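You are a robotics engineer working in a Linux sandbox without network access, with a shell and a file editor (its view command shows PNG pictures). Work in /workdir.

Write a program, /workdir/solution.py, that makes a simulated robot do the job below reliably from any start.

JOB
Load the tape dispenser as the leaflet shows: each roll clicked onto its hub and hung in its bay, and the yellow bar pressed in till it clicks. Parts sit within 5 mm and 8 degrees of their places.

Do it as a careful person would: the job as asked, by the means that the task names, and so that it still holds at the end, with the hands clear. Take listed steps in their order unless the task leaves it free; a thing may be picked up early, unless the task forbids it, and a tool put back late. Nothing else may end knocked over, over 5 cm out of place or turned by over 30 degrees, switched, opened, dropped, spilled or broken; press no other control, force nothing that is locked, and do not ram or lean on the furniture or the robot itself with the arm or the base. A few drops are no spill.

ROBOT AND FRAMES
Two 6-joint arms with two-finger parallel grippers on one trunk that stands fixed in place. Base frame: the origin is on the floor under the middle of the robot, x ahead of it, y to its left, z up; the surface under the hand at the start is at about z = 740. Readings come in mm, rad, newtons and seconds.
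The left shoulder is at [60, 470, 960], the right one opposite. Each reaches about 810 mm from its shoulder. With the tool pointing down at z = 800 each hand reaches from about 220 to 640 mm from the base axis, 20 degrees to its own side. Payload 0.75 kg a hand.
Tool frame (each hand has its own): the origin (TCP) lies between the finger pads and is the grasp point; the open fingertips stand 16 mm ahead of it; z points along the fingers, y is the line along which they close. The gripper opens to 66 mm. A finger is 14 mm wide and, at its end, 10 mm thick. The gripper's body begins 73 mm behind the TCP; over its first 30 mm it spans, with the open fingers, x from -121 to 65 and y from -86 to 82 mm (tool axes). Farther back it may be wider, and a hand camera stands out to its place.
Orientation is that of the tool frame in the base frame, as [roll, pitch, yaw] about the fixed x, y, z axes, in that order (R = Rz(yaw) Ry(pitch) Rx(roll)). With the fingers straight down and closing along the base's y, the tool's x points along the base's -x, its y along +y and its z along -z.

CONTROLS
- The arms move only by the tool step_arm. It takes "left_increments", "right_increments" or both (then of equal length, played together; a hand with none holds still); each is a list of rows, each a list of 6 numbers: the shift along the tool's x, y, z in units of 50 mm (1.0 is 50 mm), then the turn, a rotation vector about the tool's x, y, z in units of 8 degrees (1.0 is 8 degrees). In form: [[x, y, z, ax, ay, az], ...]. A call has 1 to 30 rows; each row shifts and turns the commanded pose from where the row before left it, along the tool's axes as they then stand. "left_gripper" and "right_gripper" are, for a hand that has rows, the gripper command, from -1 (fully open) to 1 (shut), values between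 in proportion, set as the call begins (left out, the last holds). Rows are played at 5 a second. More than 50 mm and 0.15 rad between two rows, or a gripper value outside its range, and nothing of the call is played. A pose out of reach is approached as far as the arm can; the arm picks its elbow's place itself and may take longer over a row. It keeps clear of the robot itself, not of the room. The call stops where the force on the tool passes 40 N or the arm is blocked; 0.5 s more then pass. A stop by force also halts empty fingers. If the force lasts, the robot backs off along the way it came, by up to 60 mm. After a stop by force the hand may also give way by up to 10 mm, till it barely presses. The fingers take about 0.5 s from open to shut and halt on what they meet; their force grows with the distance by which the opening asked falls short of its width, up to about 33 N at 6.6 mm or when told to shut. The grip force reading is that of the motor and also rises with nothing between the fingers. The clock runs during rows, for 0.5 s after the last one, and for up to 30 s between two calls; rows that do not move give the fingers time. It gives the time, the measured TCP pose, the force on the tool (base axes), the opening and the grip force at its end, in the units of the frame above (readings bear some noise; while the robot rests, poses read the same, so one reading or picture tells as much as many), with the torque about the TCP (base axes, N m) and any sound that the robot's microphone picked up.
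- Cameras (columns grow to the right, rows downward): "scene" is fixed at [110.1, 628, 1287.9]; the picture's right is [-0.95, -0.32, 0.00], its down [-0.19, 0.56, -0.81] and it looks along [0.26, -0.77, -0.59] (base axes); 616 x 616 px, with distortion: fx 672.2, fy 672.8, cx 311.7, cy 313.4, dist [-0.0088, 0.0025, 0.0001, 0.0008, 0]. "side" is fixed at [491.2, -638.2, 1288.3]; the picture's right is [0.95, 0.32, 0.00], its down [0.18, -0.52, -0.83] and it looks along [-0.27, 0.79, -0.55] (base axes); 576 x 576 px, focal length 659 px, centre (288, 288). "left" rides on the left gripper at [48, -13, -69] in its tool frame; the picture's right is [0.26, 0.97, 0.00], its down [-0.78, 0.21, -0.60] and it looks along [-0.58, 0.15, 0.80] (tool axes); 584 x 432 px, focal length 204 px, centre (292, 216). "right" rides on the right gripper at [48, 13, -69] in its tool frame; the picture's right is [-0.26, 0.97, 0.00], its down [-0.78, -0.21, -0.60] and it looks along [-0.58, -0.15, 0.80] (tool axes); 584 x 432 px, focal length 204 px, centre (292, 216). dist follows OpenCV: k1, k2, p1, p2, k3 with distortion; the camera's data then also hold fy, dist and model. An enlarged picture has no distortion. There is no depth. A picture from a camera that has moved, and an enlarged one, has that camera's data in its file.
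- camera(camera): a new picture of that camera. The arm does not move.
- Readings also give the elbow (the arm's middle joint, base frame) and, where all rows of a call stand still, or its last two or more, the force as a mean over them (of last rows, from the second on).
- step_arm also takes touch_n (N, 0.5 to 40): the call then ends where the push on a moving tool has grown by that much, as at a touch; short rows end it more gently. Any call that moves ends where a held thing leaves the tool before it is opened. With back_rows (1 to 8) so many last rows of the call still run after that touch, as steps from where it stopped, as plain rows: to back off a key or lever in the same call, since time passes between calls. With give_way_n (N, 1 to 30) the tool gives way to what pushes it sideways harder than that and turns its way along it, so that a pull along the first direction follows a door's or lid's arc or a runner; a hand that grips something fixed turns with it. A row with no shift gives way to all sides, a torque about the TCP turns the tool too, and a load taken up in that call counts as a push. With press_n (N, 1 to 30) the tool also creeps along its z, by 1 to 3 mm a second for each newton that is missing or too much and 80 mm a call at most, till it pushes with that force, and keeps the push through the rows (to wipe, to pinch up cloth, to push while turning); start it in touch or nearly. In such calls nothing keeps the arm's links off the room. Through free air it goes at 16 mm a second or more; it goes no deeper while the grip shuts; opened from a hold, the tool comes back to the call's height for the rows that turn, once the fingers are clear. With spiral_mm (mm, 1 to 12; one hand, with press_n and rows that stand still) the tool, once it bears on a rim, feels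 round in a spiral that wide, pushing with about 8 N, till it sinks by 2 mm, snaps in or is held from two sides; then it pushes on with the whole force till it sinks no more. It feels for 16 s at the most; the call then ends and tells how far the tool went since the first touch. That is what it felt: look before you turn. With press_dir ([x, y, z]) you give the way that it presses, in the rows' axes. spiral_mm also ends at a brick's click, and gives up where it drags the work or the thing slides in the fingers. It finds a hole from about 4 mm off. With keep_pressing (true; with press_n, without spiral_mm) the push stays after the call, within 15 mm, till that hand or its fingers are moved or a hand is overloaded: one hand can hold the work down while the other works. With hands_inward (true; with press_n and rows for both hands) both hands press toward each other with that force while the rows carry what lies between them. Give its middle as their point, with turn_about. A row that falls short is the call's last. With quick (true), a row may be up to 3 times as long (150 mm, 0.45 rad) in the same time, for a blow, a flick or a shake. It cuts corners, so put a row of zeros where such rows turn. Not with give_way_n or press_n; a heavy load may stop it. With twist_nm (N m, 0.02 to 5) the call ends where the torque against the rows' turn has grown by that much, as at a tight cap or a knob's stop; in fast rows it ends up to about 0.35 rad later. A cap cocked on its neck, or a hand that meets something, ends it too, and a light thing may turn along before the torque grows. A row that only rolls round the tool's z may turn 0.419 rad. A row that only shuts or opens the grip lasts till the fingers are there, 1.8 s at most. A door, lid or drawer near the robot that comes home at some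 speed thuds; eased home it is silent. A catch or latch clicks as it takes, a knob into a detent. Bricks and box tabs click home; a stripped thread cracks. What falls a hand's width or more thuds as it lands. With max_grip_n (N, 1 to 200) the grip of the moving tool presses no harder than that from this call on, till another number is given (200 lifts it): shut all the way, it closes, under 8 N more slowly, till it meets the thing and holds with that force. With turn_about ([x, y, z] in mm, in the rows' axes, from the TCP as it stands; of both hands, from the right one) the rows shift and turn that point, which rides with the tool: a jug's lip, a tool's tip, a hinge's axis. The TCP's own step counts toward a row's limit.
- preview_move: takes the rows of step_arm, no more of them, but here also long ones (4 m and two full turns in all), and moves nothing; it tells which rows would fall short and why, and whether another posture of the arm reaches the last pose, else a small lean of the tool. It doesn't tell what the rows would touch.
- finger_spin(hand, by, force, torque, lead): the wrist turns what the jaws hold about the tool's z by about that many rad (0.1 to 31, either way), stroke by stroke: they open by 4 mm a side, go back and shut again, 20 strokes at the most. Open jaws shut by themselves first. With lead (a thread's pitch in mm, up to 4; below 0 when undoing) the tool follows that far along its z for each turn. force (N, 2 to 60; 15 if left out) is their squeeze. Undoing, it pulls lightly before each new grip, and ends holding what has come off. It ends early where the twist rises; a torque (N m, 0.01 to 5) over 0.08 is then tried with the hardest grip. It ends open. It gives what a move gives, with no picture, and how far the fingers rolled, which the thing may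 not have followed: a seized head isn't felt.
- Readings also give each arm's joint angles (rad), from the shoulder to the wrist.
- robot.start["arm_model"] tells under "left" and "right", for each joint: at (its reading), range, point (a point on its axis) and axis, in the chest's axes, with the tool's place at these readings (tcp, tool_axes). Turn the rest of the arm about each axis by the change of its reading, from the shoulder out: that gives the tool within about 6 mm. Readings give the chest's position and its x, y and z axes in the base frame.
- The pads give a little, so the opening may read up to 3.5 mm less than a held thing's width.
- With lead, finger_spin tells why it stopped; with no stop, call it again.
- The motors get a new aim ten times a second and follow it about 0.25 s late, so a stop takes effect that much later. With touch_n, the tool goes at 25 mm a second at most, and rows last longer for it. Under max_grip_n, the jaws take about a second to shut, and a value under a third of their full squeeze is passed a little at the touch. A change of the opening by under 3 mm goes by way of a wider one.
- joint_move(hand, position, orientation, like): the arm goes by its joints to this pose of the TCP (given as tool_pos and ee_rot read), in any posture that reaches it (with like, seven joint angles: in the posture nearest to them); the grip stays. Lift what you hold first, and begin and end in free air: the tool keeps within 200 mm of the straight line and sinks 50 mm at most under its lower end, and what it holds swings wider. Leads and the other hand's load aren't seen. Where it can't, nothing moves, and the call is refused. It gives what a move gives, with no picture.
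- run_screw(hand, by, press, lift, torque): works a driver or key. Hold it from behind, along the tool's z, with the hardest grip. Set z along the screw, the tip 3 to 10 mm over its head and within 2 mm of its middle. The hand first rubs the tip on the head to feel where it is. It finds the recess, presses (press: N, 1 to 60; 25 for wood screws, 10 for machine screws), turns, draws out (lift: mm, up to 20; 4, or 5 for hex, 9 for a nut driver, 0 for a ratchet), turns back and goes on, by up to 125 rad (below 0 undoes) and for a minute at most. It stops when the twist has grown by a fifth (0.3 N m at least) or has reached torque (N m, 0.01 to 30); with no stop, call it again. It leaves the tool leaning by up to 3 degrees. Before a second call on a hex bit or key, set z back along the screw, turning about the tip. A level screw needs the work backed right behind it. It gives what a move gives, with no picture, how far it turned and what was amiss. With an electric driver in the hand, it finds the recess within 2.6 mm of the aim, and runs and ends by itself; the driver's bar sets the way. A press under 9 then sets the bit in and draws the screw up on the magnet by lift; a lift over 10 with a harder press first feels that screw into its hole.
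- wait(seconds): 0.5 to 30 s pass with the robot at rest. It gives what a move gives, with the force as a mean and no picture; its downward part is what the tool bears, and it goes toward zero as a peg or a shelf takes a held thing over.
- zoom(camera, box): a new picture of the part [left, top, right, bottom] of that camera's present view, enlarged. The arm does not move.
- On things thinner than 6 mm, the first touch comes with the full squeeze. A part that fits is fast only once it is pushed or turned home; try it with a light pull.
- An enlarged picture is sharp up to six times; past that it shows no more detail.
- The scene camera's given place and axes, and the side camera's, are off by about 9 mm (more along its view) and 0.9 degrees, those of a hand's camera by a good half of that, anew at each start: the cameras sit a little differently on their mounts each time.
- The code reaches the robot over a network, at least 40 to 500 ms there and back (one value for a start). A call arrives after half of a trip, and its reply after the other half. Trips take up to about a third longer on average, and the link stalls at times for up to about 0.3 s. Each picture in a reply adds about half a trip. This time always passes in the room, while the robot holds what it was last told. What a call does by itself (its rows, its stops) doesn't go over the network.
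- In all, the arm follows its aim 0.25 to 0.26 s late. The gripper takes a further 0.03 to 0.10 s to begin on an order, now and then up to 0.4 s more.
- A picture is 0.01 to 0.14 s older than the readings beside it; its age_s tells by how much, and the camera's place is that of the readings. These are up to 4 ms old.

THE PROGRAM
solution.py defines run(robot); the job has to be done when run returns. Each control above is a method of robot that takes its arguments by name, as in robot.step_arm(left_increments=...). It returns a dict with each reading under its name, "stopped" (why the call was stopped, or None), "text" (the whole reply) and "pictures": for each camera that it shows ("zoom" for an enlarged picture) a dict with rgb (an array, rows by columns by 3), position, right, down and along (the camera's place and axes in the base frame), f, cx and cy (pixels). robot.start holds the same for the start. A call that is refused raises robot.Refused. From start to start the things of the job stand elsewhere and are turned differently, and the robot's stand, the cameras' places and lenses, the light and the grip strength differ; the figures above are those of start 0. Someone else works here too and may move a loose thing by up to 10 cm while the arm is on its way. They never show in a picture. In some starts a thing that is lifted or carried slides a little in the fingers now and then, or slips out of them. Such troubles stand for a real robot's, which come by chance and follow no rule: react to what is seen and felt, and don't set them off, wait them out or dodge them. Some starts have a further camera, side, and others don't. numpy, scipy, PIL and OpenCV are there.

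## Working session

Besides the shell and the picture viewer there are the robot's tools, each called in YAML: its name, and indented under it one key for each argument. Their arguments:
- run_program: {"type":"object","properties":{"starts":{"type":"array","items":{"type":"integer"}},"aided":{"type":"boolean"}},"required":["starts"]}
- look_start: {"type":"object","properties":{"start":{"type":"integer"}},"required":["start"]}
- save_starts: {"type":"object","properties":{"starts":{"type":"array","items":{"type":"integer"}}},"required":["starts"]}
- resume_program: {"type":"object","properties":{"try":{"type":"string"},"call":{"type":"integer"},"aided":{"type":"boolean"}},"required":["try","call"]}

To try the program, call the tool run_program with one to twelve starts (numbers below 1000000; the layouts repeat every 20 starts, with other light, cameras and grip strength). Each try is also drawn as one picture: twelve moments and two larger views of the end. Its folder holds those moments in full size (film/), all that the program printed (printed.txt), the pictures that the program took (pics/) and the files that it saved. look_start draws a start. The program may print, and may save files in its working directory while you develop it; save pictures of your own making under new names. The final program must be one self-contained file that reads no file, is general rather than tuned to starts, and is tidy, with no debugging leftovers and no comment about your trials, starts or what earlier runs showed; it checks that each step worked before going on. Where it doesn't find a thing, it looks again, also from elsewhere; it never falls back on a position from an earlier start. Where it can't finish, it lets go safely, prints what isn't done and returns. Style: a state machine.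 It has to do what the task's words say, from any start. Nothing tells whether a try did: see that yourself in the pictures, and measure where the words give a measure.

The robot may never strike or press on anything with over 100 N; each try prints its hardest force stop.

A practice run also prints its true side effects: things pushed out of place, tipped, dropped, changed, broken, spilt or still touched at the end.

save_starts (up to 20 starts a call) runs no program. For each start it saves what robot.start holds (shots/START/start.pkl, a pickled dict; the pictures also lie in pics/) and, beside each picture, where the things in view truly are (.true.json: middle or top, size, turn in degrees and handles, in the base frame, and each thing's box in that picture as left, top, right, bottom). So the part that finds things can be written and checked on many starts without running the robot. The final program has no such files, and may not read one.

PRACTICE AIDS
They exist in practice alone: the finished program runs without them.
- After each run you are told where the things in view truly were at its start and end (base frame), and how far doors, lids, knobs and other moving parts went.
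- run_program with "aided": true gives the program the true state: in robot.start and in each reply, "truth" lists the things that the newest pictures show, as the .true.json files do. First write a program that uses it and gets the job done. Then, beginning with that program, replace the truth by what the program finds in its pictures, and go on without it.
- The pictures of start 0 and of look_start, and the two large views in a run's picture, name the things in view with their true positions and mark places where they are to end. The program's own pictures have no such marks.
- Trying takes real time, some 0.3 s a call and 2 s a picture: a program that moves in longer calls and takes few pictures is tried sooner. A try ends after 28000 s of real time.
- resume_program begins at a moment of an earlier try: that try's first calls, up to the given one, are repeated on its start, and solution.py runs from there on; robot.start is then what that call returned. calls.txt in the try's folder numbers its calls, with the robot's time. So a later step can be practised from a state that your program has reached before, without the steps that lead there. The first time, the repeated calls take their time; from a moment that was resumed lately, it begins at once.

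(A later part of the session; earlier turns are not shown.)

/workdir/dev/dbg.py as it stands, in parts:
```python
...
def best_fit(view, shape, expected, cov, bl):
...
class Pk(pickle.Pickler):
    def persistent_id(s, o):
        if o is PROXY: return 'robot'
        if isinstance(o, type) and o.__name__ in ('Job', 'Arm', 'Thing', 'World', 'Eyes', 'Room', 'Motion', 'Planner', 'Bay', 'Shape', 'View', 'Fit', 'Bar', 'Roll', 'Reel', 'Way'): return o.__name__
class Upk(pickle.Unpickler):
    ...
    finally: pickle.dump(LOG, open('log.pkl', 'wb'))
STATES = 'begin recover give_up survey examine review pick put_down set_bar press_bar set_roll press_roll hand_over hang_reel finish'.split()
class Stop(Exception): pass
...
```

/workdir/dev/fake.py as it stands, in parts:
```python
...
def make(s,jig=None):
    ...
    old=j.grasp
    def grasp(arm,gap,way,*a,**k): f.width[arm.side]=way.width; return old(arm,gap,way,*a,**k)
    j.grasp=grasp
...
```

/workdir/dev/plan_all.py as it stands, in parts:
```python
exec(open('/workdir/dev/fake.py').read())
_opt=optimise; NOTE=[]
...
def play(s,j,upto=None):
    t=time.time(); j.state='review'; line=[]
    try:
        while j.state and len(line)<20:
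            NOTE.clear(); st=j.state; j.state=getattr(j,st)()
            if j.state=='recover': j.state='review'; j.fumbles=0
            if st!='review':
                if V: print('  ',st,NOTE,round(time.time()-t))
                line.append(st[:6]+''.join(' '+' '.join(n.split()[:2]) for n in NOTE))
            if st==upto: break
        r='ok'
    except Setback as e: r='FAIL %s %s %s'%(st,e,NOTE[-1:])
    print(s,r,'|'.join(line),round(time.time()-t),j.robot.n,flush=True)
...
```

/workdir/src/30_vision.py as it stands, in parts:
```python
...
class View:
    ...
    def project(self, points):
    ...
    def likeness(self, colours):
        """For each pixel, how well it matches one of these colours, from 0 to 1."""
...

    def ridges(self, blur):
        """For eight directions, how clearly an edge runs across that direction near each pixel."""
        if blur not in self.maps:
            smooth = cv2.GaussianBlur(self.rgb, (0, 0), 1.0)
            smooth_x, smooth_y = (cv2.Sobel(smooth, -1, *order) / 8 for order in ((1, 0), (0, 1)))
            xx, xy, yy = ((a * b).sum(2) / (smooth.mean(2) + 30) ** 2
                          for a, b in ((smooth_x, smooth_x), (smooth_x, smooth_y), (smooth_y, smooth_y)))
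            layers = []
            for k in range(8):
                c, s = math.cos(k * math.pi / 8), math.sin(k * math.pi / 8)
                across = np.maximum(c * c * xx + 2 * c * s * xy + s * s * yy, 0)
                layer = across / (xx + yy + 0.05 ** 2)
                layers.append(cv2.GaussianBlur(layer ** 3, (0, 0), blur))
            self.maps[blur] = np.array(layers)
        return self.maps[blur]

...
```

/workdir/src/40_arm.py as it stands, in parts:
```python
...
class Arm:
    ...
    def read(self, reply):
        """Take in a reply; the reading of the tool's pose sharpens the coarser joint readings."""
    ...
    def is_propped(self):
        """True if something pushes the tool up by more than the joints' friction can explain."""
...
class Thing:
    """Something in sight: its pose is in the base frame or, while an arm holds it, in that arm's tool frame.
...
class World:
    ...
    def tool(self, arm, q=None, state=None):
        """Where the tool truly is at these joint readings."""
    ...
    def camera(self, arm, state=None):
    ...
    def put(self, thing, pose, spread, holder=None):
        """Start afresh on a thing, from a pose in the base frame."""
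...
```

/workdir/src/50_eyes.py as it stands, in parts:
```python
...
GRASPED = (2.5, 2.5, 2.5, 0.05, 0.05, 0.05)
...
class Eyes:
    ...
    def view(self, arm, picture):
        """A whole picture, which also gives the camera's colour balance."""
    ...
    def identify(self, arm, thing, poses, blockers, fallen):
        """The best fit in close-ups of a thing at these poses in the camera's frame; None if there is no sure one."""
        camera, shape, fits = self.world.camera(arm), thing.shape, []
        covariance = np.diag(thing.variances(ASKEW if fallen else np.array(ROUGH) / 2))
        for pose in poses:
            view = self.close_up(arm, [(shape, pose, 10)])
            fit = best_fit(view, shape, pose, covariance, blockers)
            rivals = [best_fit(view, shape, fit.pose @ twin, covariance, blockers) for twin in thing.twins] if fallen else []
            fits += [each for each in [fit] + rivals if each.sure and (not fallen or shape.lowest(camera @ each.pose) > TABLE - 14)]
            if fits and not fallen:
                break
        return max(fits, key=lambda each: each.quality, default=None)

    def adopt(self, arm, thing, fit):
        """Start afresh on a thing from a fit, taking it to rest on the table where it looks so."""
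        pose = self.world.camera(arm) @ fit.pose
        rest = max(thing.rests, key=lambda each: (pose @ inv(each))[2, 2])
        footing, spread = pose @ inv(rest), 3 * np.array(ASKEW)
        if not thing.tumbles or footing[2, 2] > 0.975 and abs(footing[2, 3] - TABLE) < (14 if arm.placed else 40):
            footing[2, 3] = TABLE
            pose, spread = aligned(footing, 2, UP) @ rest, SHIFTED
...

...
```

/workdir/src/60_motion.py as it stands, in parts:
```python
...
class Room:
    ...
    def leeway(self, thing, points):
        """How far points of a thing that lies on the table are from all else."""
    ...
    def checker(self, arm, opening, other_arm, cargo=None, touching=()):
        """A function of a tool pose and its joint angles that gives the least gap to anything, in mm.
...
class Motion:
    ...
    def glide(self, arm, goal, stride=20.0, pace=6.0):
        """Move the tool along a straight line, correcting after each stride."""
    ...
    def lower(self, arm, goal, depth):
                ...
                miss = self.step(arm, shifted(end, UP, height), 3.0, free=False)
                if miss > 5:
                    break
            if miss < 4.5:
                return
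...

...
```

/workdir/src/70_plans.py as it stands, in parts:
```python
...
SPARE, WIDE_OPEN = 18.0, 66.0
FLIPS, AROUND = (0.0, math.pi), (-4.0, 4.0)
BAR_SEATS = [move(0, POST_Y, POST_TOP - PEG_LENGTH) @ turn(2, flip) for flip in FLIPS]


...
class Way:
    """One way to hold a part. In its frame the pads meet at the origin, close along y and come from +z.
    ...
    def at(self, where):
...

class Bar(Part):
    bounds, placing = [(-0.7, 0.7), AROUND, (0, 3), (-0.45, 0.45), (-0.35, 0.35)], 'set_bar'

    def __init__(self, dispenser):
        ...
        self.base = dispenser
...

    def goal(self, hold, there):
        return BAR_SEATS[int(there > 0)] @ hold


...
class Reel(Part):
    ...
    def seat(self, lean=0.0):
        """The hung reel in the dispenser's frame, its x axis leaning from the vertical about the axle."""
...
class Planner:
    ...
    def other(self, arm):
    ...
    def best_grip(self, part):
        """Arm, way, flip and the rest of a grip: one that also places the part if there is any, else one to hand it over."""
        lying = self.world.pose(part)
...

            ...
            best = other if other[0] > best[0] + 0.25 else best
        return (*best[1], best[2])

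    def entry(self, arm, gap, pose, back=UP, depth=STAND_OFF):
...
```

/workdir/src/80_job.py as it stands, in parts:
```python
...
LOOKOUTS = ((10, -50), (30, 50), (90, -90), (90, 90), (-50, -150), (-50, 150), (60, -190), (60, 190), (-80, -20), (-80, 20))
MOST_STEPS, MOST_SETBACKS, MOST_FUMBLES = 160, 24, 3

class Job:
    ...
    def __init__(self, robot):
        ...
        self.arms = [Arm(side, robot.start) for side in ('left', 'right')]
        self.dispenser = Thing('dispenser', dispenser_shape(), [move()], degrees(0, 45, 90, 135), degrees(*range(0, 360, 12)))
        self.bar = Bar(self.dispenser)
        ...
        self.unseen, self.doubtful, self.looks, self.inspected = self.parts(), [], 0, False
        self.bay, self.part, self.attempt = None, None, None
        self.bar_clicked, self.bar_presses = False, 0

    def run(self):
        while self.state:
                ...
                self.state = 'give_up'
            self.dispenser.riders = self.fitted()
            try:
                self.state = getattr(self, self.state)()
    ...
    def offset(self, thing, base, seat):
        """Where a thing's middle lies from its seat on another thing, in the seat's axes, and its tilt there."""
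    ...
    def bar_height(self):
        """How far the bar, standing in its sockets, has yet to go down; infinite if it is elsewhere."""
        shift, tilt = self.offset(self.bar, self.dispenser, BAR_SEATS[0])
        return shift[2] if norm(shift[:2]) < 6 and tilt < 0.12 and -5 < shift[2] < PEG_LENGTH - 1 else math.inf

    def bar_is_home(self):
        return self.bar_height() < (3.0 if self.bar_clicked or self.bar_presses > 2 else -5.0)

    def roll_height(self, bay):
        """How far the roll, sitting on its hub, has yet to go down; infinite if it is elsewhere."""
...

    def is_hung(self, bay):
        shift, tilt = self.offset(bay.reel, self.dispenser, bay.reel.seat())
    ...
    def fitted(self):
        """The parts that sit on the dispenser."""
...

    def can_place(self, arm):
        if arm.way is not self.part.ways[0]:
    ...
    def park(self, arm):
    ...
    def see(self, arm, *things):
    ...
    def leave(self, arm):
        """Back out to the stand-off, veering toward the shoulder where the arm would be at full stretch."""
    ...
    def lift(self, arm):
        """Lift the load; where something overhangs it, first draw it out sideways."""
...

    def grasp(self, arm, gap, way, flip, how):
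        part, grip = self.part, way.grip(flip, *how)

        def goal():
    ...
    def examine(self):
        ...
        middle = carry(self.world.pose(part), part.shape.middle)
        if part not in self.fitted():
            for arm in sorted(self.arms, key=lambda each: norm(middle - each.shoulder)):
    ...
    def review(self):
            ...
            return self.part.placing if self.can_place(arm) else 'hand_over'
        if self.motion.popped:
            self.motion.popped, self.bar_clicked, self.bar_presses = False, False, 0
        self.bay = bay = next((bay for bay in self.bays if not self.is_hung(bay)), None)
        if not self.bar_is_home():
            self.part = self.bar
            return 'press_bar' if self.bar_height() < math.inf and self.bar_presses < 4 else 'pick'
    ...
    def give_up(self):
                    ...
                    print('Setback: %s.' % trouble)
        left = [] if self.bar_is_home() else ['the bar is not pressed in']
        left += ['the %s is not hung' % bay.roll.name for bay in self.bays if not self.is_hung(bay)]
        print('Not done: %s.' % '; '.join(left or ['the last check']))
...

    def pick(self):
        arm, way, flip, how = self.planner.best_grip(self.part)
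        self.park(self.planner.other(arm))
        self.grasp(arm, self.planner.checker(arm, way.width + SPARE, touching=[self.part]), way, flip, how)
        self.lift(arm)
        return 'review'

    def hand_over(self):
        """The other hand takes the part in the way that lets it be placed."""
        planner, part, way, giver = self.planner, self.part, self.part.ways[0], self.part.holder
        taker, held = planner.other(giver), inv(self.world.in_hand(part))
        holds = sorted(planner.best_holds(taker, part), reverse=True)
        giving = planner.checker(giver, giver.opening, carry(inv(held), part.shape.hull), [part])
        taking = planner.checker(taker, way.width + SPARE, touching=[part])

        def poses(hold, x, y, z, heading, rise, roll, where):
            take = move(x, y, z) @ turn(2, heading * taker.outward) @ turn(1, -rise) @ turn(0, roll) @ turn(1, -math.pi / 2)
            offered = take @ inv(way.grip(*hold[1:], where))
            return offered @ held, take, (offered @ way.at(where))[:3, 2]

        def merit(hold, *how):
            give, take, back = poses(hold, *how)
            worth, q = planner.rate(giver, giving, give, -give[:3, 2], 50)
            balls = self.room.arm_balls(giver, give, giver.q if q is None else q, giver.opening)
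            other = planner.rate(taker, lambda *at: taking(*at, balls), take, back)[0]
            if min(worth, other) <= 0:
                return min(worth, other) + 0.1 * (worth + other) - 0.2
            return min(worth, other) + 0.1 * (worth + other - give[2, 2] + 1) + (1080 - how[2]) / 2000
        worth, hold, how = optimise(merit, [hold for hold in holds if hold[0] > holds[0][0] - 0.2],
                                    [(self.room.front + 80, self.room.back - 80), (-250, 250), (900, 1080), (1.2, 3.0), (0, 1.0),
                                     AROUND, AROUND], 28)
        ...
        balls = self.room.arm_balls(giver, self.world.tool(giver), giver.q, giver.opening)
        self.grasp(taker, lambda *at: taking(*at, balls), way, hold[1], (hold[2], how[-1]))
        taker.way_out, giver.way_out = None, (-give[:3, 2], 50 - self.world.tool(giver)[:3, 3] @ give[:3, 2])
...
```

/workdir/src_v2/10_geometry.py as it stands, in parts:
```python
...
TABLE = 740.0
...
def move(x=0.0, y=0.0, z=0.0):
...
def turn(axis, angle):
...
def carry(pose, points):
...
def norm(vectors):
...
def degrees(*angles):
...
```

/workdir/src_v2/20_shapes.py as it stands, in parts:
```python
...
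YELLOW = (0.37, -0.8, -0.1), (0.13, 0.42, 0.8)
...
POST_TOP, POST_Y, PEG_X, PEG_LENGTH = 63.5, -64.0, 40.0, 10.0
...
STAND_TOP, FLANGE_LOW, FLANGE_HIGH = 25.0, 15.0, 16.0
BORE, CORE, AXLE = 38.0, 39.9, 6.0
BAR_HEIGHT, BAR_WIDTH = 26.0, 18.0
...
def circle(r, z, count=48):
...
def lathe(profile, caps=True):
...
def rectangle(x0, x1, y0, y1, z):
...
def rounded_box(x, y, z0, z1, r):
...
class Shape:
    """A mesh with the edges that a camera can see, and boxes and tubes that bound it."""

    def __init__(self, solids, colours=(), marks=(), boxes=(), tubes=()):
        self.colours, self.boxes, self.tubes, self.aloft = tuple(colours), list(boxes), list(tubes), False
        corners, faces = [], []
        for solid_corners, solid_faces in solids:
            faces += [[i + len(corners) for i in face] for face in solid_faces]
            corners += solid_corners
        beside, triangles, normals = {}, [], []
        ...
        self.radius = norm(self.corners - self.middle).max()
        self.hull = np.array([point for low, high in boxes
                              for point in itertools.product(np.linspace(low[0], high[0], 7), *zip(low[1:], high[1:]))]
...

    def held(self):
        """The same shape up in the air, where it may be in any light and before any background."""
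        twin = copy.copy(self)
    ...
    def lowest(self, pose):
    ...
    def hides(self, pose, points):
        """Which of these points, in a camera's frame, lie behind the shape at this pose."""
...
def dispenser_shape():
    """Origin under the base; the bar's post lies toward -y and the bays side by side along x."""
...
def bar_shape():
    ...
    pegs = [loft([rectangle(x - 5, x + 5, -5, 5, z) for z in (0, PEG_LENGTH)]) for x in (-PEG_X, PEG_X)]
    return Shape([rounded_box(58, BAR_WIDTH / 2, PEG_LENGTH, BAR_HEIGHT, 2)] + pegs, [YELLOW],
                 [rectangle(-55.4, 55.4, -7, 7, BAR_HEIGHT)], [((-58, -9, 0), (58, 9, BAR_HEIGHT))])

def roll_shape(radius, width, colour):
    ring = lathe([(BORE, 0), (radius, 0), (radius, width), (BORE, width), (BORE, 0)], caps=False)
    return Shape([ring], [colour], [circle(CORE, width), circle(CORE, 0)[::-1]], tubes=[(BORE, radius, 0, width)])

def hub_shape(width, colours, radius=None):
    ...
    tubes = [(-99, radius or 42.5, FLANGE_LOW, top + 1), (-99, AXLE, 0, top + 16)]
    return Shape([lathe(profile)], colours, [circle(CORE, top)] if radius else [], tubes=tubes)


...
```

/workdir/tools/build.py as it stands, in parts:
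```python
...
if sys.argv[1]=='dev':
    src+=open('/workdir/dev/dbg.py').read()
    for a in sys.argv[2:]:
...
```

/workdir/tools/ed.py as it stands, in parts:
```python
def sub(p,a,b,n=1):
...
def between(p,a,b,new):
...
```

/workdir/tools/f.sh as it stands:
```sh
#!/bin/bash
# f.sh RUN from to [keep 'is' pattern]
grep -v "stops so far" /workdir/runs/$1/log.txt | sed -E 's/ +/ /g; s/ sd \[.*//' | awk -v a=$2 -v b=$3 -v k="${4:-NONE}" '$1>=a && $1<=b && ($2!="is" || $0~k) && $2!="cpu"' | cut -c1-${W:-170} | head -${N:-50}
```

```bash
cd /workdir; cat > /tmp/e3.py <<'EOF'
exec(open('/workdir/tools/ed.py').read())
# spots
sub('src/20_shapes.py', '''    """A mesh with the edges that a camera can see, and boxes and tubes that bound it."""

    def __init__(self, solids, colours=(), marks=(), boxes=(), tubes=()):
        self.colours, self.boxes, self.tubes, self.aloft = tuple(colours), list(boxes), list(tubes), False
''', '''    """A mesh with the edges that a camera can see, and boxes and tubes that bound it.

    marks are outlines drawn on it. spots tell its sides apart: each is a colour, whether it is there, and points.
    """

    def __init__(self, solids, colours=(), marks=(), boxes=(), tubes=(), spots=()):
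        self.colours, self.boxes, self.tubes, self.spots, self.aloft = tuple(colours), boxes, tubes, spots, False
''')
between('src/20_shapes.py', "        self.hull = np.array(", "\n    def held(", '''        grids = [[np.linspace(a, b, 2 + int((b - a) / 20)) for a, b in zip(*box)] for box in boxes]
        rings = [circle(r, z, 6 + int(r / 3)) for _, r, *levels in tubes for z in levels]
        self.hull = np.array([point for points in [itertools.product(*grid) for grid in grids] + rings for point in points])
''')
between('src/20_shapes.py', "    return Shape([rounded_box(58,", "\n\ndef roll_shape", '''    along = np.linspace(-30, 30, 5)
    plate = [(x, 0, BAR_HEIGHT) for x in along]
    paint = [(x, y, z) for x in along for y, z in ((-9, 18), (9, 18), (0, PEG_LENGTH))]
    paint += [(x, y, z) for x in (-PEG_X, PEG_X) for y, z in ((-5, 4), (5, 4), (0, 0))]
    return Shape([rounded_box(58, BAR_WIDTH / 2, PEG_LENGTH, BAR_HEIGHT, 2)] + pegs, [YELLOW],
                 [rectangle(-55.4, 55.4, -7, 7, BAR_HEIGHT)], [((-58, -9, 0), (58, 9, BAR_HEIGHT))],
                 spots=[(YELLOW, False, plate), (YELLOW, True, paint)])
''')
sub('src/20_shapes.py', '''    return Shape([lathe(profile)], colours, [circle(CORE, top)] if radius else [], tubes=tubes)
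''', '''    spots = [(colours[-1], True, circle(40.3, FLANGE_LOW, 12)), (colours[-1], False, circle(40.3, top, 12))]
    return Shape([lathe(profile)], colours, [circle(CORE, top)] if radius else [], tubes=tubes, spots=spots if radius else ())
''')
sub('src/30_vision.py', '''    def ridges(self, blur):''', '''    def mismatch(self, shape, pose):
        """How wrong the colours are at those of a shape's spots that face the camera, from 0 to 1."""
        errors = []
        for colour, there, points in shape.spots:
            seen = carry(pose, points)
            x, y = np.clip(self.project(seen[~shape.hides(pose, seen)]).round(), 0, self.size - 1).astype(int).T
            errors.extend(np.abs(self.likeness((colour,))[y, x] - there))
        return sum(errors) / max(len(errors), 1)

    def ridges(self, blur):''')
between('src/50_eyes.py', "            rivals = [best_fit(", "\n    def adopt(", '''            rivals = [best_fit(view, shape, fit.pose @ twin, covariance, blockers) for twin in thing.twins] if fallen else []
            for each in [fit] + rivals:
                if each.sure and (not fallen or shape.lowest(camera @ each.pose) > TABLE - 14):
                    worths[each] = each.quality - 0.5 * view.mismatch(shape, each.pose)
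            if worths and not fallen:
                break
        return max(worths, key=worths.get, default=None)
''')
sub('src/50_eyes.py', "camera, shape, fits = self.world.camera(arm), thing.shape, []", "camera, shape, worths = self.world.camera(arm), thing.shape, {}")
# lower: a catch needs a push
sub('src/60_motion.py', """                if miss > 5:
                    break
""", """                if miss > (5 if arm.is_propped() else 8):
                    break
""")
# dispenser as a part that may be slid
sub('src/70_plans.py', '''class Bar(Part):
    bounds, placing = [(-0.7, 0.7), AROUND, (0, 3), (-0.45, 0.45), (-0.35, 0.35)], 'set_bar'
''', '''class Dispenser(Part):
    """It is never lifted, but may be slid by its post. slide is the next such move in its own frame, slid their sum."""

    def __init__(self):
        super().__init__('dispenser', dispenser_shape(), [move()], degrees(0, 45, 90, 135), degrees(*range(0, 360, 12)))
        self.base, self.slide, self.slid = self, move(), np.zeros(3)
        self.ways = [Way(22, move(0, POST_Y, POST_TOP - 7), 5)]

    def goal(self, hold, there):
        return self.slide @ hold


class Bar(Part):
    bounds, placing = [(-0.7, 0.7), AROUND, (0, 3), (-0.5, 0.5), (-0.35, 0.35)], 'set_bar'
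''')
sub('src/70_plans.py', '''    def goal(self, hold, there):
        return BAR_SEATS[int(there > 0)] @ hold
''', '''    def seat(self, flip=0.0):
        """The bar, pressed home, in the dispenser's frame."""
        return move(0, POST_Y, POST_TOP - PEG_LENGTH) @ turn(2, flip)

    def goal(self, hold, there):
        return self.seat(math.pi * (there > 0)) @ hold
''')
sub('src/70_plans.py', "BAR_SEATS = [move(0, POST_Y, POST_TOP - PEG_LENGTH) @ turn(2, flip) for flip in FLIPS]\n", "CRAMPED, MOST_SLIDE = 0.15, 42.0\n")
sub('src/70_plans.py', '"""Arm, way, flip and the rest of a grip: one that also places the part if there is any, else one to hand it over."""', '"""Worth, arm, way, flip and the rest of a grip: one that also places the part, or else one to hand it over."""')
sub('src/70_plans.py', '''        return (*best[1], best[2])
''', '''        return (best[0], *best[1], best[2])

    def best_slide(self, dispenser, part, least):
        """The shift of the dispenser that leaves the best grip on a part; None if no grip is worth at least so much."""
        here, best = dispenser.pose, None
        for place in circle(MOST_SLIDE, 0, 12):
            dispenser.pose = move(*(place - dispenser.slid)) @ here
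            pose = self.world.pose(dispenser)
            if pose[0, 3] > self.room.front + 55 and self.room.leeway(dispenser, carry(pose, dispenser.shape.hull)) > 6:
                worth = self.best_grip(part)[0]
                if worth > least:
                    least, best = worth, place - dispenser.slid
        dispenser.pose = here
        return best
''')
# job
sub('src/80_job.py', "Thing('dispenser', dispenser_shape(), [move()], degrees(0, 45, 90, 135), degrees(*range(0, 360, 12)))", "Dispenser()")
sub('src/80_job.py', "        self.bar_clicked, self.bar_presses = False, 0\n\n    def run", "        self.home, self.bar_clicked, self.bar_presses, self.slides = set(), False, 0, 0\n\n    def run")
sub('src/80_job.py', "            self.dispenser.riders = self.fitted()\n", "            self.take_stock()\n")
sub('src/80_job.py', "self.offset(self.bar, self.dispenser, BAR_SEATS[0])", "self.offset(self.bar, self.dispenser, self.bar.seat())")
between('src/80_job.py', "    def bar_is_home(", "    def roll_height(", "")
between('src/80_job.py', "    def is_hung(", "    def can_place(", '''    def take_stock(self):
        """Note which parts are home. Such a part keeps to its seat until it pops out or is seen well away from there."""
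        if self.motion.popped:
            self.motion.popped, self.bar_clicked, self.bar_presses = False, False, 0
            self.home.discard(self.bar)
        for part in [self.bar] + [bay.reel for bay in self.bays]:
            shift, tilt = self.offset(part, self.dispenser, part.seat())
            if part in self.home:
                is_home = norm(shift) < 13 and tilt < 0.2
            elif part is self.bar:
                is_home = self.bar_height() < 3 and (self.bar_clicked or self.bar_presses > 2)
            else:
                is_home = abs(shift[0]) < 4.5 and norm(shift) < 7 and tilt < 0.12
            if is_home:
                self.home.add(part)
                self.world.put(part, self.world.pose(self.dispenser) @ part.seat(), GRASPED)
            else:
                self.home.discard(part)
        self.dispenser.riders = [thing for thing in self.things
                                 if thing in self.home or thing is self.bar and self.bar_height() < math.inf]

''')
sub('src/80_job.py', "if part not in self.fitted():", "if part not in self.dispenser.riders:")
between('src/80_job.py', "        if self.motion.popped:\n            self.motion.popped, self.bar_clicked, self.bar_presses = False, False, 0\n        self.bay", "            self.part = self.bar", """        self.bay = bay = next((bay for bay in self.bays if bay.reel not in self.home), None)
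        if self.bar not in self.home:
""")
sub('src/80_job.py', "left = [] if self.bar_is_home() else", "left = [] if self.bar in self.home else")
sub('src/80_job.py', "for bay in self.bays if not self.is_hung(bay)]", "for bay in self.bays if bay.reel not in self.home]")
sub('src/80_job.py', "        self.motion.popped, self.bar_clicked, self.bar_presses = False, False, 0\n        arm, goal = self.bring", "        self.bar_clicked, self.bar_presses = False, 0\n        arm, goal = self.bring")
sub('src/80_job.py', """    def grasp(self, arm, gap, way, flip, how):
        part, grip = self.part, way.grip(flip, *how)
""", """    def grasp(self, arm, gap, part, way, flip, how):
        grip = way.grip(flip, *how)
""")
sub('src/80_job.py', "lambda *at: taking(*at, balls), way, hold[1]", "lambda *at: taking(*at, balls), part, way, hold[1]")
between('src/80_job.py', "    def pick(self):", "    def hand_over(", '''    def pick(self):
        part = self.part
        worth, arm, *grip = self.planner.best_grip(part)
        if worth < CRAMPED and not self.dispenser.riders and self.slides < MOST_SLIDES:
            self.slides += 1
            self.slide = self.planner.best_slide(self.dispenser, part, max(worth + 0.1, 0))
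            if self.slide is not None:
                return 'make_room'
        self.park(self.planner.other(arm))
        self.grasp(arm, self.planner.checker(arm, grip[0].width + SPARE, touching=[part]), part, *grip)
        self.lift(arm)
        return 'review'

    def make_room(self):
        """Slide the dispenser a little by its post, away from a bar that no hand can get at."""
        dispenser, shift = self.dispenser, self.slide
        dispenser.slide = move(*(shift @ self.world.pose(dispenser)[:3, :3]))
        _, arm, *grip = self.planner.best_grip(dispenser)
        self.park(self.planner.other(arm))
        goal = move(*shift) @ self.world.pose(dispenser)
        self.grasp(arm, self.planner.checker(arm, grip[0].width + SPARE, touching=[dispenser]), dispenser, *grip)
        arm.load, dispenser.slid = None, dispenser.slid + shift
        self.world.put(dispenser, goal, (5, 5, 0.2, 0.002, 0.002, 0.05))
        self.motion.glide(arm, move(*shift) @ self.world.tool(arm), 10.0, 3.0)
        self.motion.grip(arm, arm.opening + 13)
        self.leave(arm)
        self.see(arm, dispenser)
        return 'review'

''')
sub('src/80_job.py', "MOST_STEPS, MOST_SETBACKS, MOST_FUMBLES = 160, 24, 3", "MOST_STEPS, MOST_SETBACKS, MOST_FUMBLES, MOST_SLIDES = 160, 24, 3, 3")
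sub('src/80_job.py', "self.bay, self.part, self.attempt = None, None, None", "self.bay, self.part, self.attempt, self.slide = None, None, None, None")
# dev
sub('dev/dbg.py', "'Bar', 'Roll',", "'Bar', 'Dispenser', 'Roll',")
sub('dev/dbg.py', "review pick put_down", "review pick make_room put_down")
sub('dev/fake.py', "def grasp(arm,gap,way,*a,**k): f.width[arm.side]=way.width; return old(arm,gap,way,*a,**k)", "def grasp(arm,gap,part,way,*a,**k): f.width[arm.side]=way.width; return old(arm,gap,part,way,*a,**k)")
sub('dev/plan_all.py', "st=j.state; j.state", "st=j.state; j.take_stock(); j.state")
EOF
python /tmp/e3.py && python tools/build.py dev && python dev/plan_all.py -v 6 | cut -c1-900; cat dev/load.py dev/srch.py | head -40
```

```text
   pick ['0.05 rw180 [-3.57, 0.33, 3.65, 2.95, 0.16, -0.15]', '0.06 rw180 [0.3, 2.93, 0.6, 0.26, 0.12]', '0.45 rw180 [-2.63, 0.13, 3.6, 0.01, 0.5, 0.02]', '0.43 rw180 [-4.0, 0.16, 3.33, 0.0, 0.46, 0.07]', '0.34 rw180 [-2.79, 0.24, 3.31, 0.23, 0.33, 0.0]', '0.29 rw180 [-4.0, 0.27, 3.39, 0.01, 0.28, 0.0]', '0.05 rw180 [-2.14, 0.32, 3.43, 0.05, 0.19, -0.03]', '0.06 rw180 [0.32, 3.42, 0.07, 0.19, -0.02]'] 82
   make_room ['0.96 rw223 [4.0, 0.05, 3.01, 0.0, 0.0, 0.0]'] 89
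   pick ['0.45 rw180 [-4.0, 0.13, 3.71, 0.0, 0.5, 0.0]'] 100
   set_bar [] 101
   pick ['0.88 lw113 [-0.53, 0.26, -2.48, 0.0, 0.0, 0.0]'] 105
   set_roll [] 106
   press_roll [] 107
   pick ['0.77 lw120 [-0.35, 0.92, 0.0, 0.0, 0.0]'] 110
   hand_over ['1.45 130 [445.06, 69.04, 911.8, 2.19, 0.04, -1.66, -0.61]'] 121
   hang_reel [] 123
   pick ['0.99 rw133 [-2.22, -0.0, 0.34, 0.0, 0.0, 0.0]'] 127
   set_roll [] 127
   press_roll [] 128
   pick ['0.83 rw123 [0.15, -1.08, 0.0, 0.0, 0.0]'] 131
   hand_over ['1.42 130 [452.22, -74.74, 937.16, 2.25, 0.0, -2.05, -2.54]'] 142
   hang_reel [] 144
The dispenser is loaded.
   finish [] 144
6 ok pick 0.05 rw180 0.06 rw180 0.45 rw180 0.43 rw180 0.34 rw180 0.29 rw180 0.05 rw180 0.06 rw180|make_r 0.96 rw223|pick 0.45 rw180|set_ba|pick 0.88 lw113|set_ro|press_|pick 0.77 lw120|hand_o 1.45 130|hang_r|pick 0.99 rw133|set_ro|press_|pick 0.83 rw123|hand_o 1.42 130|hang_r|finish 144 265
import sys,time,pickle,json,glob
exec(''.join(open(f).read() for f in sorted(glob.glob('/workdir/src/[1-8]*.py'))))
np.set_printoptions(precision=2,suppress=True,linewidth=200)
NAMES={'dispenser':'tape dispenser','white roll':'double-sided tape roll','kraft roll':'kraft tape roll','narrow hub':'narrow hub','wide hub':'wide hub','bar':'tape rest bar'}
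def truth(s):
    out={}
    for f in glob.glob(f'/workdir/shots/{s%20}/pics/*.true.json'):
        for t in json.load(open(f))['things']: out[t['name']]=t
    return out
def overlay(view,items,sc=1):
    im=cv2.resize(np.clip(view.rgb[...,::-1],0,255).astype(np.uint8),None,fx=sc,fy=sc,interpolation=cv2.INTER_CUBIC)
    for shape,Z,bl in items:
        for u in Outline(view,shape,Z,bl,900).pixels: cv2.circle(im,tuple(np.round(((u+.5)*sc-.5)*16).astype(int)),10,(0,255,255),-1,cv2.LINE_AA,4)
    return im
# offline test of Eyes.search on the survey pictures of old runs (first survey, uncalibrated arms)
exec(open('/workdir/dev/fake.py').read())
import os
def picture(p):
    d=json.load(open(p[:-4]+'.json')); d['rgb']=cv2.imread(p)[...,::-1]; return d
def shots(r):
    L=[x for x in pickle.load(open(r+'/log.pkl','rb')) if x[0]=='call']; last=None; out=[]
    for _,n,name,kw,rep in L:
        if name=='camera': out.append((n,kw['camera'],last))
        if 'left_joint angles' in rep: last=rep
    ps=sorted(p for p in glob.glob(r+'/pics/*_left.png')+glob.glob(r+'/pics/*_right.png') if '/000_' not in p)
    return [(n,h,rep,picture(p)) for (n,h,rep),p in zip(out,ps)]
if 'srch' in sys.argv[0]:
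  for r in sys.argv[1:]:
    s=int(r.split('start')[1]); line=[]
    for n,h,rep,pic in shots('/workdir/runs/'+r)[:2]:
        j=make(s); true={t:j.world.pose(t) for t in j.parts()}
        for a in j.arms: a.read(rep)
        arm=j.arms[h=='right']; view=j.eyes.view(arm,pic); cam=j.world.camera(arm)
        for t in j.parts(): t.pose=None
        o=''
        for t in j.parts():
            c=j.eyes.search(arm,view,t,j.eyes.blockers(arm,[t]),False,[])[:3]
            ok=[norm(carry(cam@Z,t.shape.middle)-carry(true[t],t.shape.middle))<55 and (t.round or abs((cam@Z)[:3,0]@true[t][:3,0])>.95) for Z in c]
            k=ok.index(True) if True in ok else -1; o+=str(k) if k>=0 else 'x' if c else '-'
            if k>=0: j.world.put(t,cam@c[k],RESTING)
```

run_program:
  starts: [6,26]
  aided: true

```text
start 6: the program ran to its end; ended at 2005 s after 755 calls; force stops 0; side effects: none; picture: runs/026_start6/film.png
truly, at the start (base frame, mm): tape dispenser middle [485.0, -39.0, 785.0], turned -91.0 degrees; narrow hub middle [565.0, 100.0, 793.0], turned -90.0 degrees; wide hub middle [565.0, -180.0, 799.0], turned -90.0 degrees; double-sided tape roll middle [434.0, 120.0, 752.0], turned -76.0 degrees; kraft tape roll middle [394.0, -211.0, 758.0], turned 80.0 degrees; tape rest bar middle [598.0, -45.0, 753.0], turned -91.0 degrees; kraft snack box lid lip middle [395.0, -372.0, 744.0], turned to 12.0 degrees (shut 90.0, open 0.0); kraft snack box left lid corner flap middle [304.0, -372.0, 743.0], turned to -0.0 degrees (shut 90.0, open 0.0); kraft snack box left lid tongue middle [303.0, -408.0, 744.0], turned to -0.0 degrees (shut 36.0, open 0.0); kraft snack box lid middle [395.0, -445.0, 740.0], turned to -0.0 degrees (shut 90.0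, open 0.0); kraft snack box left lid skirt middle [306.0, -446.0, 743.0], turned to 12.0 degrees (shut 90.0, open 0.0); kraft snack box right lid corner flap middle [486.0, -372.0, 743.0], turned to -0.0 degrees (shut 90.0, open 0.0); kraft snack box right lid tongue middle [487.0, -408.0, 744.0], turned to -0.0 degrees (shut 36.0, open 0.0); strawberry drink middle [412.0, 229.0, 782.0], turned -20.0 degrees; kraft snack box right lid skirt middle [484.0, -446.0, 743.0], turned to 12.0 degrees (shut 90.0, open 0.0); mango drink middle [482.0, 229.0, 782.0], turned -20.0 degrees
truly, at the end (base frame, mm): tape dispenser middle [486.0, -32.0, 785.0], turned -93.0 degrees; narrow hub middle [565.0, 100.0, 793.0], turned -90.0 degrees; wide hub middle [565.0, -180.0, 799.0], turned -90.0 degrees; double-sided tape roll middle [434.0, 120.0, 752.0], turned -76.0 degrees; kraft tape roll middle [394.0, -211.0, 758.0], turned 80.0 degrees; tape rest bar middle [598.0, -45.0, 753.0], turned -91.0 degrees; kraft snack box left lid tongue middle [303.0, -408.0, 744.0], turned to -0.0 degrees (shut 36.0, open 0.0); kraft snack box left lid corner flap middle [304.0, -372.0, 743.0], turned to -0.0 degrees (shut 90.0, open 0.0); strawberry drink middle [412.0, 365.0, 782.0], turned -90.0 degrees; kraft snack box left lid skirt middle [306.0, -446.0, 743.0], turned to 12.0 degrees (shut 90.0, open 0.0); kraft snack box lid lip middle [395.0, -372.0, 744.0], turned to 12.0 degrees (shut 90.0, open 0.0); kraft snack box lid middle [395.0, -445.0, 740.0], turned to -0.0 degrees (shut 90.0, open 0.0); mango drink middle [412.0, 297.0, 782.0], turned -90.0 degrees; mango drink middle [482.0, 365.0, 782.0], turned -55.0 degrees; kraft snack box right lid tongue middle [487.0, -408.0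, 744.0], turned to -0.0 degrees (shut 36.0, open 0.0); kraft snack box left back corner flap middle [311.0, -540.0, 740.0], turned to 0.0 degrees (shut 90.0, open 0.0)
truly, parts that move: kraft snack box lid lip turns from 90 (shut) to 0 (open) degrees: 12 at the start, 12 to 12 on the way, 12 at the end; kraft snack box left lid corner flap turns from 90 (shut) to 0 (open) degrees: -0 at the start, -0 to -0 on the way, -0 at the end; kraft snack box left lid tongue turns from 36 (shut) to 0 (open) degrees: -0 at the start, -0 to -0 on the way, -0 at the end; kraft snack box lid turns from 90 (shut) to 0 (open) degrees: -0 at the start, -0 to -0 on the way, -0 at the end; kraft snack box left lid skirt turns from 90 (shut) to 0 (open) degrees: 12 at the start, 12 to 12 on the way, 12 at the end; kraft snack box right lid corner flap turns from 90 (shut) to 0 (open) degrees: -0 at the start, -0 to -0 on the way, -0 at the end; kraft snack box right lid tongue turns from 36 (shut) to 0 (open) degrees: -0 at the start, -0 to -0 on the way, -0 at the end; kraft snack box right lid skirt turns from 90 (shut) to 0 (open) degrees: 12 at the start, 12 to 12 on the way, 12 at the end
Setback: something is in the way of the right hand.
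Setback: something is in the way of the right hand.
Setback: something is in the way of the right hand.
Setback: something is in the way of the right hand.
Setback: something is in the way of the right hand.
Setback: something is in the way of the right hand.
Setback: something is in the way of the right hand.
Setback: something is in the way of the right hand.
Setback: something is in the way of the right hand.
Setback: something is in the way of the right hand.
Setback: something is in the way of the right hand.
Setback: something is in the way of the right hand.
Setback: something is in the way of the right hand.
Setback: something is in the way of the right hand.
Setback: something is in the way of the right hand.
Setback: something is in the way of the right hand.
Setback: something is in the way of the right hand.
Setback: something is in the way of the right hand.
Setback: something is in the way of the right hand.
Setback: something is in the way of the right hand.
Setback: something is in the way of the right hand.
Setback: something is in the way of the right hand.
Setback: something is in the way of the right hand.
Setback: something is in the way of the right hand.
Setback: something is in the way of the right hand.
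Not done: the bar is not pressed in; the white roll is not hung; the kraft roll is not hung.

start 26: the program ran to its end; ended at 699 s after 354 calls; force stops 0; side effects: none; picture: runs/026_start26/film.png
truly, at the start (base frame, mm): tape dispenser middle [485.0, -39.0, 785.0], turned -91.0 degrees; narrow hub middle [565.0, 100.0, 793.0], turned -90.0 degrees; wide hub middle [565.0, -180.0, 799.0], turned -90.0 degrees; double-sided tape roll middle [434.0, 120.0, 752.0], turned -76.0 degrees; kraft tape roll middle [394.0, -211.0, 758.0], turned 80.0 degrees; tape rest bar middle [598.0, -45.0, 753.0], turned -91.0 degrees; kraft snack box right lid corner flap middle [486.0, -372.0, 743.0], turned to -0.0 degrees (shut 90.0, open 0.0); kraft snack box right lid tongue middle [487.0, -408.0, 744.0], turned to -0.0 degrees (shut 36.0, open 0.0); kraft drinks carrier middle [455.0, 500.0, 765.0], turned -90.0 degrees; kraft snack box lid lip middle [395.0, -372.0, 744.0], turned to 12.0 degrees (shut 90.0, open 0.0); kraft snack box right lid skirt middle [484.0, -446.0, 743.0], turned to 12.0 degrees (shut 90.0, open 0.0); kraft snack box lid middle [395.0, -445.0, 740.0], turned to -0.0 degrees (shut 90.0, open 0.0); kraft snack box left lid corner flap middle [304.0, -372.0, 743.0], turned to -0.0 degrees (shut 90.0, open 0.0); kraft snack box left lid tongue middle [303.0, -408.0, 744.0], turned to -0.0 degrees (shut 36.0, open 0.0); kraft snack box left lid skirt middle [306.0, -446.0, 743.0], turned to 12.0 degrees (shut 90.0, open 0.0); kraft snack box right back corner flap middle [479.0, -540.0, 740.0], turned to 0.0 degrees (shut 90.0, open 0.0)
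truly, at the end (base frame, mm): tape dispenser middle [432.0, -36.0, 785.0], turned -91.0 degrees; narrow hub middle [451.0, 0.0, 812.0], turned 179.0 degrees; wide hub middle [449.0, -68.0, 812.0], turned 180.0 degrees; double-sided tape roll middle [451.0, -1.0, 812.0], turned 179.0 degrees; kraft tape roll middle [449.0, -67.0, 812.0], turned 0.0 degrees; tape rest bar middle [368.0, -35.0, 807.0], turned -91.0 degrees; strawberry drink middle [412.0, 365.0, 782.0], turned -90.0 degrees; mango drink middle [412.0, 297.0, 782.0], turned -90.0 degrees; kraft snack box left lid tongue middle [303.0, -408.0, 744.0], turned to -0.0 degrees (shut 36.0, open 0.0); kraft snack box left lid corner flap middle [304.0, -372.0, 743.0], turned to -0.0 degrees (shut 90.0, open 0.0); kraft snack box left lid skirt middle [306.0, -446.0, 743.0], turned to 12.0 degrees (shut 90.0, open 0.0); kraft snack box lid lip middle [395.0, -372.0, 744.0], turned to 12.0 degrees (shut 90.0, open 0.0); mango drink middle [482.0, 365.0, 782.0], turned -55.0 degrees; kraft snack box lid middle [395.0, -445.0, 740.0], turned to -0.0 degrees (shut 90.0, open 0.0); strawberry drink middle [482.0, 297.0, 782.0], turned -55.0 degrees; strawberry drink middle [412.0, 229.0, 782.0], turned -20.0 degrees
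truly, parts that move: kraft snack box right lid corner flap turns from 90 (shut) to 0 (open) degrees: -0 at the start, -0 to -0 on the way, -0 at the end; kraft snack box right lid tongue turns from 36 (shut) to 0 (open) degrees: -0 at the start, -0 to -0 on the way, -0 at the end; kraft snack box lid lip turns from 90 (shut) to 0 (open) degrees: 12 at the start, 12 to 12 on the way, 12 at the end; kraft snack box right lid skirt turns from 90 (shut) to 0 (open) degrees: 12 at the start, 12 to 12 on the way, 12 at the end; kraft snack box lid turns from 90 (shut) to 0 (open) degrees: -0 at the start, -0 to -0 on the way, -0 at the end; kraft snack box left lid corner flap turns from 90 (shut) to 0 (open) degrees: -0 at the start, -0 to -0 on the way, -0 at the end; kraft snack box left lid tongue turns from 36 (shut) to 0 (open) degrees: -0 at the start, -0 to -0 on the way, -0 at the end; kraft snack box left lid skirt turns from 90 (shut) to 0 (open) degrees: 12 at the start, 12 to 12 on the way, 12 at the end
Setback: the dispenser is not where it was.
The dispenser is loaded.
```

```bash
cd /workdir; N=60 W=150 tools/f.sh 026_start6 23 75 'is bar|is disp' | grep -v " fit "; echo; N=50 W=150 tools/f.sh 026_start26 20 75 'is bar|is disp' | grep -v " fit \|plan\|hub\|roll"
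```

```text
23 track l bar True e0.84 c0.35 sh1.00 [ 0.3 -0.4 -0.8 -0.3 -0.1 -0. ]
23 is dispenser None [485. -36.8 785. ] [ 0. 0. -90.3] truth ([485.0, -39.0, 785.0], -91.0, 0)
23 is bar None [597.1 -42.1 752.9] [-0.1 -0. 90. ] truth ([598.0, -45.0, 753.0], -91.0, 0)
23 STATE pick
23 plan 0.06 rw18 3 [3.43, -0.29, -3.2, 0.09, -0.25, 0.07]
23 plan 0.86 0 [-0.43, -0.08]
23 plan 0.87 3 [0.4, 1.25]
23 plan 0.97 0 [-0.06, 1.65]
23 plan 0.97 3 [0.06, -1.81]
23 plan 0.07 rw18 3 [-0.3, -3.15, 0.0, -0.24, 0.07]
23 plan 0.44 rw18 3 [2.86, -0.13, -3.74, 0.0, -0.5, 0.0]
23 plan 0.43 rw18 3 [3.27, -0.16, -3.44, 0.04, -0.46, 0.04]
23 plan 0.34 rw18 3 [3.8, -0.24, -3.46, 0.05, -0.33, -0.0]
23 plan 0.28 rw18 3 [1.76, -0.27, -3.39, 0.0, -0.29, 0.01]
23 plan 0.01 rw18 3 [1.85, -0.32, -3.47, 0.13, -0.19, -0.03]
23 plan 0.83 0 [-0.53, -4.0]
23 plan 0.84 3 [0.52, 3.26]
23 plan 0.99 0 [0.0, 2.17]
23 plan 0.99 3 [0.0, -2.23]
23 plan -0.00 rw18 3 [-0.32, -3.42, 0.0, -0.19, -0.02]
23 is dispenser None [485. -36.8 785. ] [ 0. 0. -90.3] truth ([485.0, -39.0, 785.0], -91.0, 0)
23 is bar None [597.1 -42.1 752.9] [-0.1 -0. 90. ] truth ([598.0, -45.0, 753.0], -91.0, 0)
23 STATE make_room
23 plan 0.96 rw22 3 [3.57, 0.06, 3.01, 0.0, 0.0, 0.0]
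25 travel l 2 calls [-0.24, -0.23, 1.76, -0.0, 1.62, -0.24] miss [ 0.8 -5. -1.7 0.1 0.1 -4.9] tool [ 337.9 399.7 1080.6]
26 grip r 40.0 -> 40.3
28 travel r 2 calls [0.85, 0.77, 0.99, 0.04, 1.33, -0.72] miss [ 3.2 0.5 2.7 1.5 -3.6 1.9] tool [419.3 -47.6 876.7]
29 track r dispenser True e0.76 c0.68 sh0.87 [ 0.5 1.5 0.3 0.5 0.5 -0.3]
30 step r [ 0.7 -0.9 -14.4] miss [-0.2 -0.1 -0.4 0.1 -0.1 0.1] F [-0.4 1.3 3. ] 40.3
31 step r [ 0.9 -0.8 -14. ] miss [ 0.4 0.6 -0.1 0. -0.1 0.1] F [0.8 0.7 1.9] 40.3
32 step r [ 0.3 -1.5 -14.3] miss [-0. 0.1 -0.5 -0.2 0.1 0. ] F [ 0.2 -0.8 2.6] 40.3
33 track r dispenser True e0.76 c0.65 sh0.70 [-0.2 0.2 0.4 0. 0.1 0. ]
34 step r [ 0.1 0. -12.6] miss [-0.1 -0.3 -1. -0.2 0.1 -0.1] F [-0.6 -1.3 1.7] 40.3
35 step r [ 0.2 0.3 -11.6] miss [ 0.4 0.4 0.2 -0.3 0.1 -0.1] F [0.4 1. 1.4] 40.3
36 grip r 0 -> 21.8
37 step r [-4.2 7.3 0. ] miss [ 4.1 -7.1 0. -0.8 0.1 -0.1] F [ -9.2 -14.8 2.5] 21.8
38 step r [-8.3 14.4 -0. ] miss [ 8.4 -10.7 -0.1 -0.8 0.2 -1. ] F [ -9.6 -17.2 5.6] 21.8
39 step r [-12.6 18. 0.1] miss [ 12.6 -13.7 -0.3 -1. 0.3 -2. ] F [ -8.5 -19. 5.6] 21.8
39 SETBACK make_room something is in the way of the right hand
39 is dispenser None [464. -0.5 785. ] [ 0. 0. -90.3] truth ([485.0, -34.0, 785.0], -93.0, 0)
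39 is bar None [596.3 -43.5 752.9] [-0.1 -0. 90. ] truth ([598.0, -45.0, 753.0], -91.0, 0)
39 STATE recover
40 grip l 66.2 -> 66.2
41 grip r 34.8 -> 34.6
42 step r [-0. -0. 17.7] miss [-0.2 0.6 -7.6 -0.1 0.3 -0. ] F [ 1.7 2.3 -2.6] 34.6
43 step r [ 0.2 -0.6 25.4] miss [-0.2 0.1 -2.5 -0.1 0.2 -0. ] F [ 0. 0.6 -4.2] 34.6
44 step r [ 0.2 -0.1 20.2] miss [-0.2 0.9 -0.1 0.2 0. -0.1] F [ 2.6 2.3 -3.4] 34.6
45 step r [ 0.2 -0.9 17.8] miss [-0.9 0.4 0.1 0.2 0. 0.1] F [ 1.4 0.7 -3.4] 34.6
45 is dispenser None [464. -0.5 785. ] [ 0. 0. -90.3] truth ([484.0, -33.0, 785.0], -94.0, 0)
45 is bar None [596.3 -43.5 752.9] [-0.1 -0. 90. ] truth ([598.0, -45.0, 753.0], -91.0, 0)
45 STATE survey
47 travel r 2 calls [0.83, 0.4, 0.95, -0.01, 1.58, 0.82] miss [-2.8 -6.1 7.6 2.5 1.1 -4.2] tool [ 404.8 -101.9 1081.4]
49 track r dispenser True e0.70 c0.67 sh1.00 [31.8 19.2 -0.9 -0.1 0.1 -2.6]
50 track r narrow hub True e0.67 c0.91 sh1.00 [-2.3 2.8 1.9 -0.1 0.1 0.3]
51 track r white roll True e0.78 c0.63 sh1.00 [ 0.3 0.5 -1.4 0. 0.1 -0.1]
52 track r wide hub True e0.72 c0.92 sh0.72 [-0.5 1.1 0.6 0.1 0. 0. ]
53 track r kraft roll True e0.76 c0.43 sh1.00 [-0.3 -0.5 -1.2 -0.1 0.1 0.1]
54 track r bar True e0.82 c0.44 sh1.00 [-0.1 0.1 -0.7 -0.6 0. 0.1]
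54 is dispenser None [471.2 -15. 785. ] [ -0. 0.1 -92.7] truth ([484.0, -33.0, 785.0], -94.0, 0)
54 is bar None [583.8 -24.7 752.9] [-0.2 -0. 90.4] truth ([598.0, -45.0, 753.0], -91.0, 0)

22 detect l bar True [599.6 -40. 753. ] [-0.1 -0. 90.6]
22 is dispenser None [487.6 -36.8 785. ] [ -0. 0.1 -89.9] truth ([485.0, -39.0, 785.0], -91.0, 0)
22 is bar None [599.6 -40. 753. ] [-0.1 -0. 90.6] truth ([598.0, -45.0, 753.0], -91.0, 0)
22 STATE pick
22 is dispenser None [487.6 -36.8 785. ] [ -0. 0.1 -89.9] truth ([485.0, -39.0, 785.0], -91.0, 0)
22 is bar None [599.6 -40. 753. ] [-0.1 -0. 90.6] truth ([598.0, -45.0, 753.0], -91.0, 0)
22 STATE make_room
24 travel l 2 calls [-0.24, -0.23, 1.76, -0.0, 1.62, -0.24] miss [ 0.2 -6. 1.3 -2.4 -2.8 -6.8] tool [ 336.1 399.8 1079.7]
25 grip r 40.0 -> 39.9
27 travel r 2 calls [0.85, 0.76, 1.0, 0.05, 1.32, -0.74] miss [ 2.7 4.2 -1.5 -1. 2.4 -0.9] tool [422.5 -48.9 876. ]
28 track r dispenser False e0.28 c0.31 sh0.84 [ 2.2 -18.4 -8.9 13.1 -0.1 1. ]
28 SETBACK make_room the dispenser is not where it was
28 is dispenser None [487.6 -36.8 785. ] [ -0. 0.1 -89.9] truth ([432.0, -36.0, 785.0], -91.0, 0)
28 is bar None [599.6 -40. 753. ] [-0.1 -0. 90.6] truth ([598.0, -45.0, 753.0], -91.0, 0)
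28 STATE recover
29 grip l 66.0 -> 66.0
30 grip r 40.0 -> 39.9
31 step r [-0. 0. -0.] miss [ 0. 0. 0. 0. -0. -0.] F [-0.2 -0.8 1.7] 39.9
31 is dispenser None [487.6 -36.8 785. ] [ -0. 0.1 -89.9] truth ([432.0, -36.0, 785.0], -91.0, 0)
31 is bar None [599.6 -40. 753. ] [-0.1 -0. 90.6] truth ([598.0, -45.0, 753.0], -91.0, 0)
31 STATE survey
33 travel r 2 calls [0.75, 0.35, 1.03, 0.0, 1.55, 0.75] miss [-1.8 7.9 2.4 -1.3 5.6 -2.4] tool [ 426.2 -133.6 1075.7]
35 track r dispenser False e0.36 c0.37 sh0.95 [ -2.4 -25.9 -36. 5.9 -1.7 0.2]
36 detect r dispenser True [432.2 -37.3 785. ] [ -0. 0. -89.7]
```

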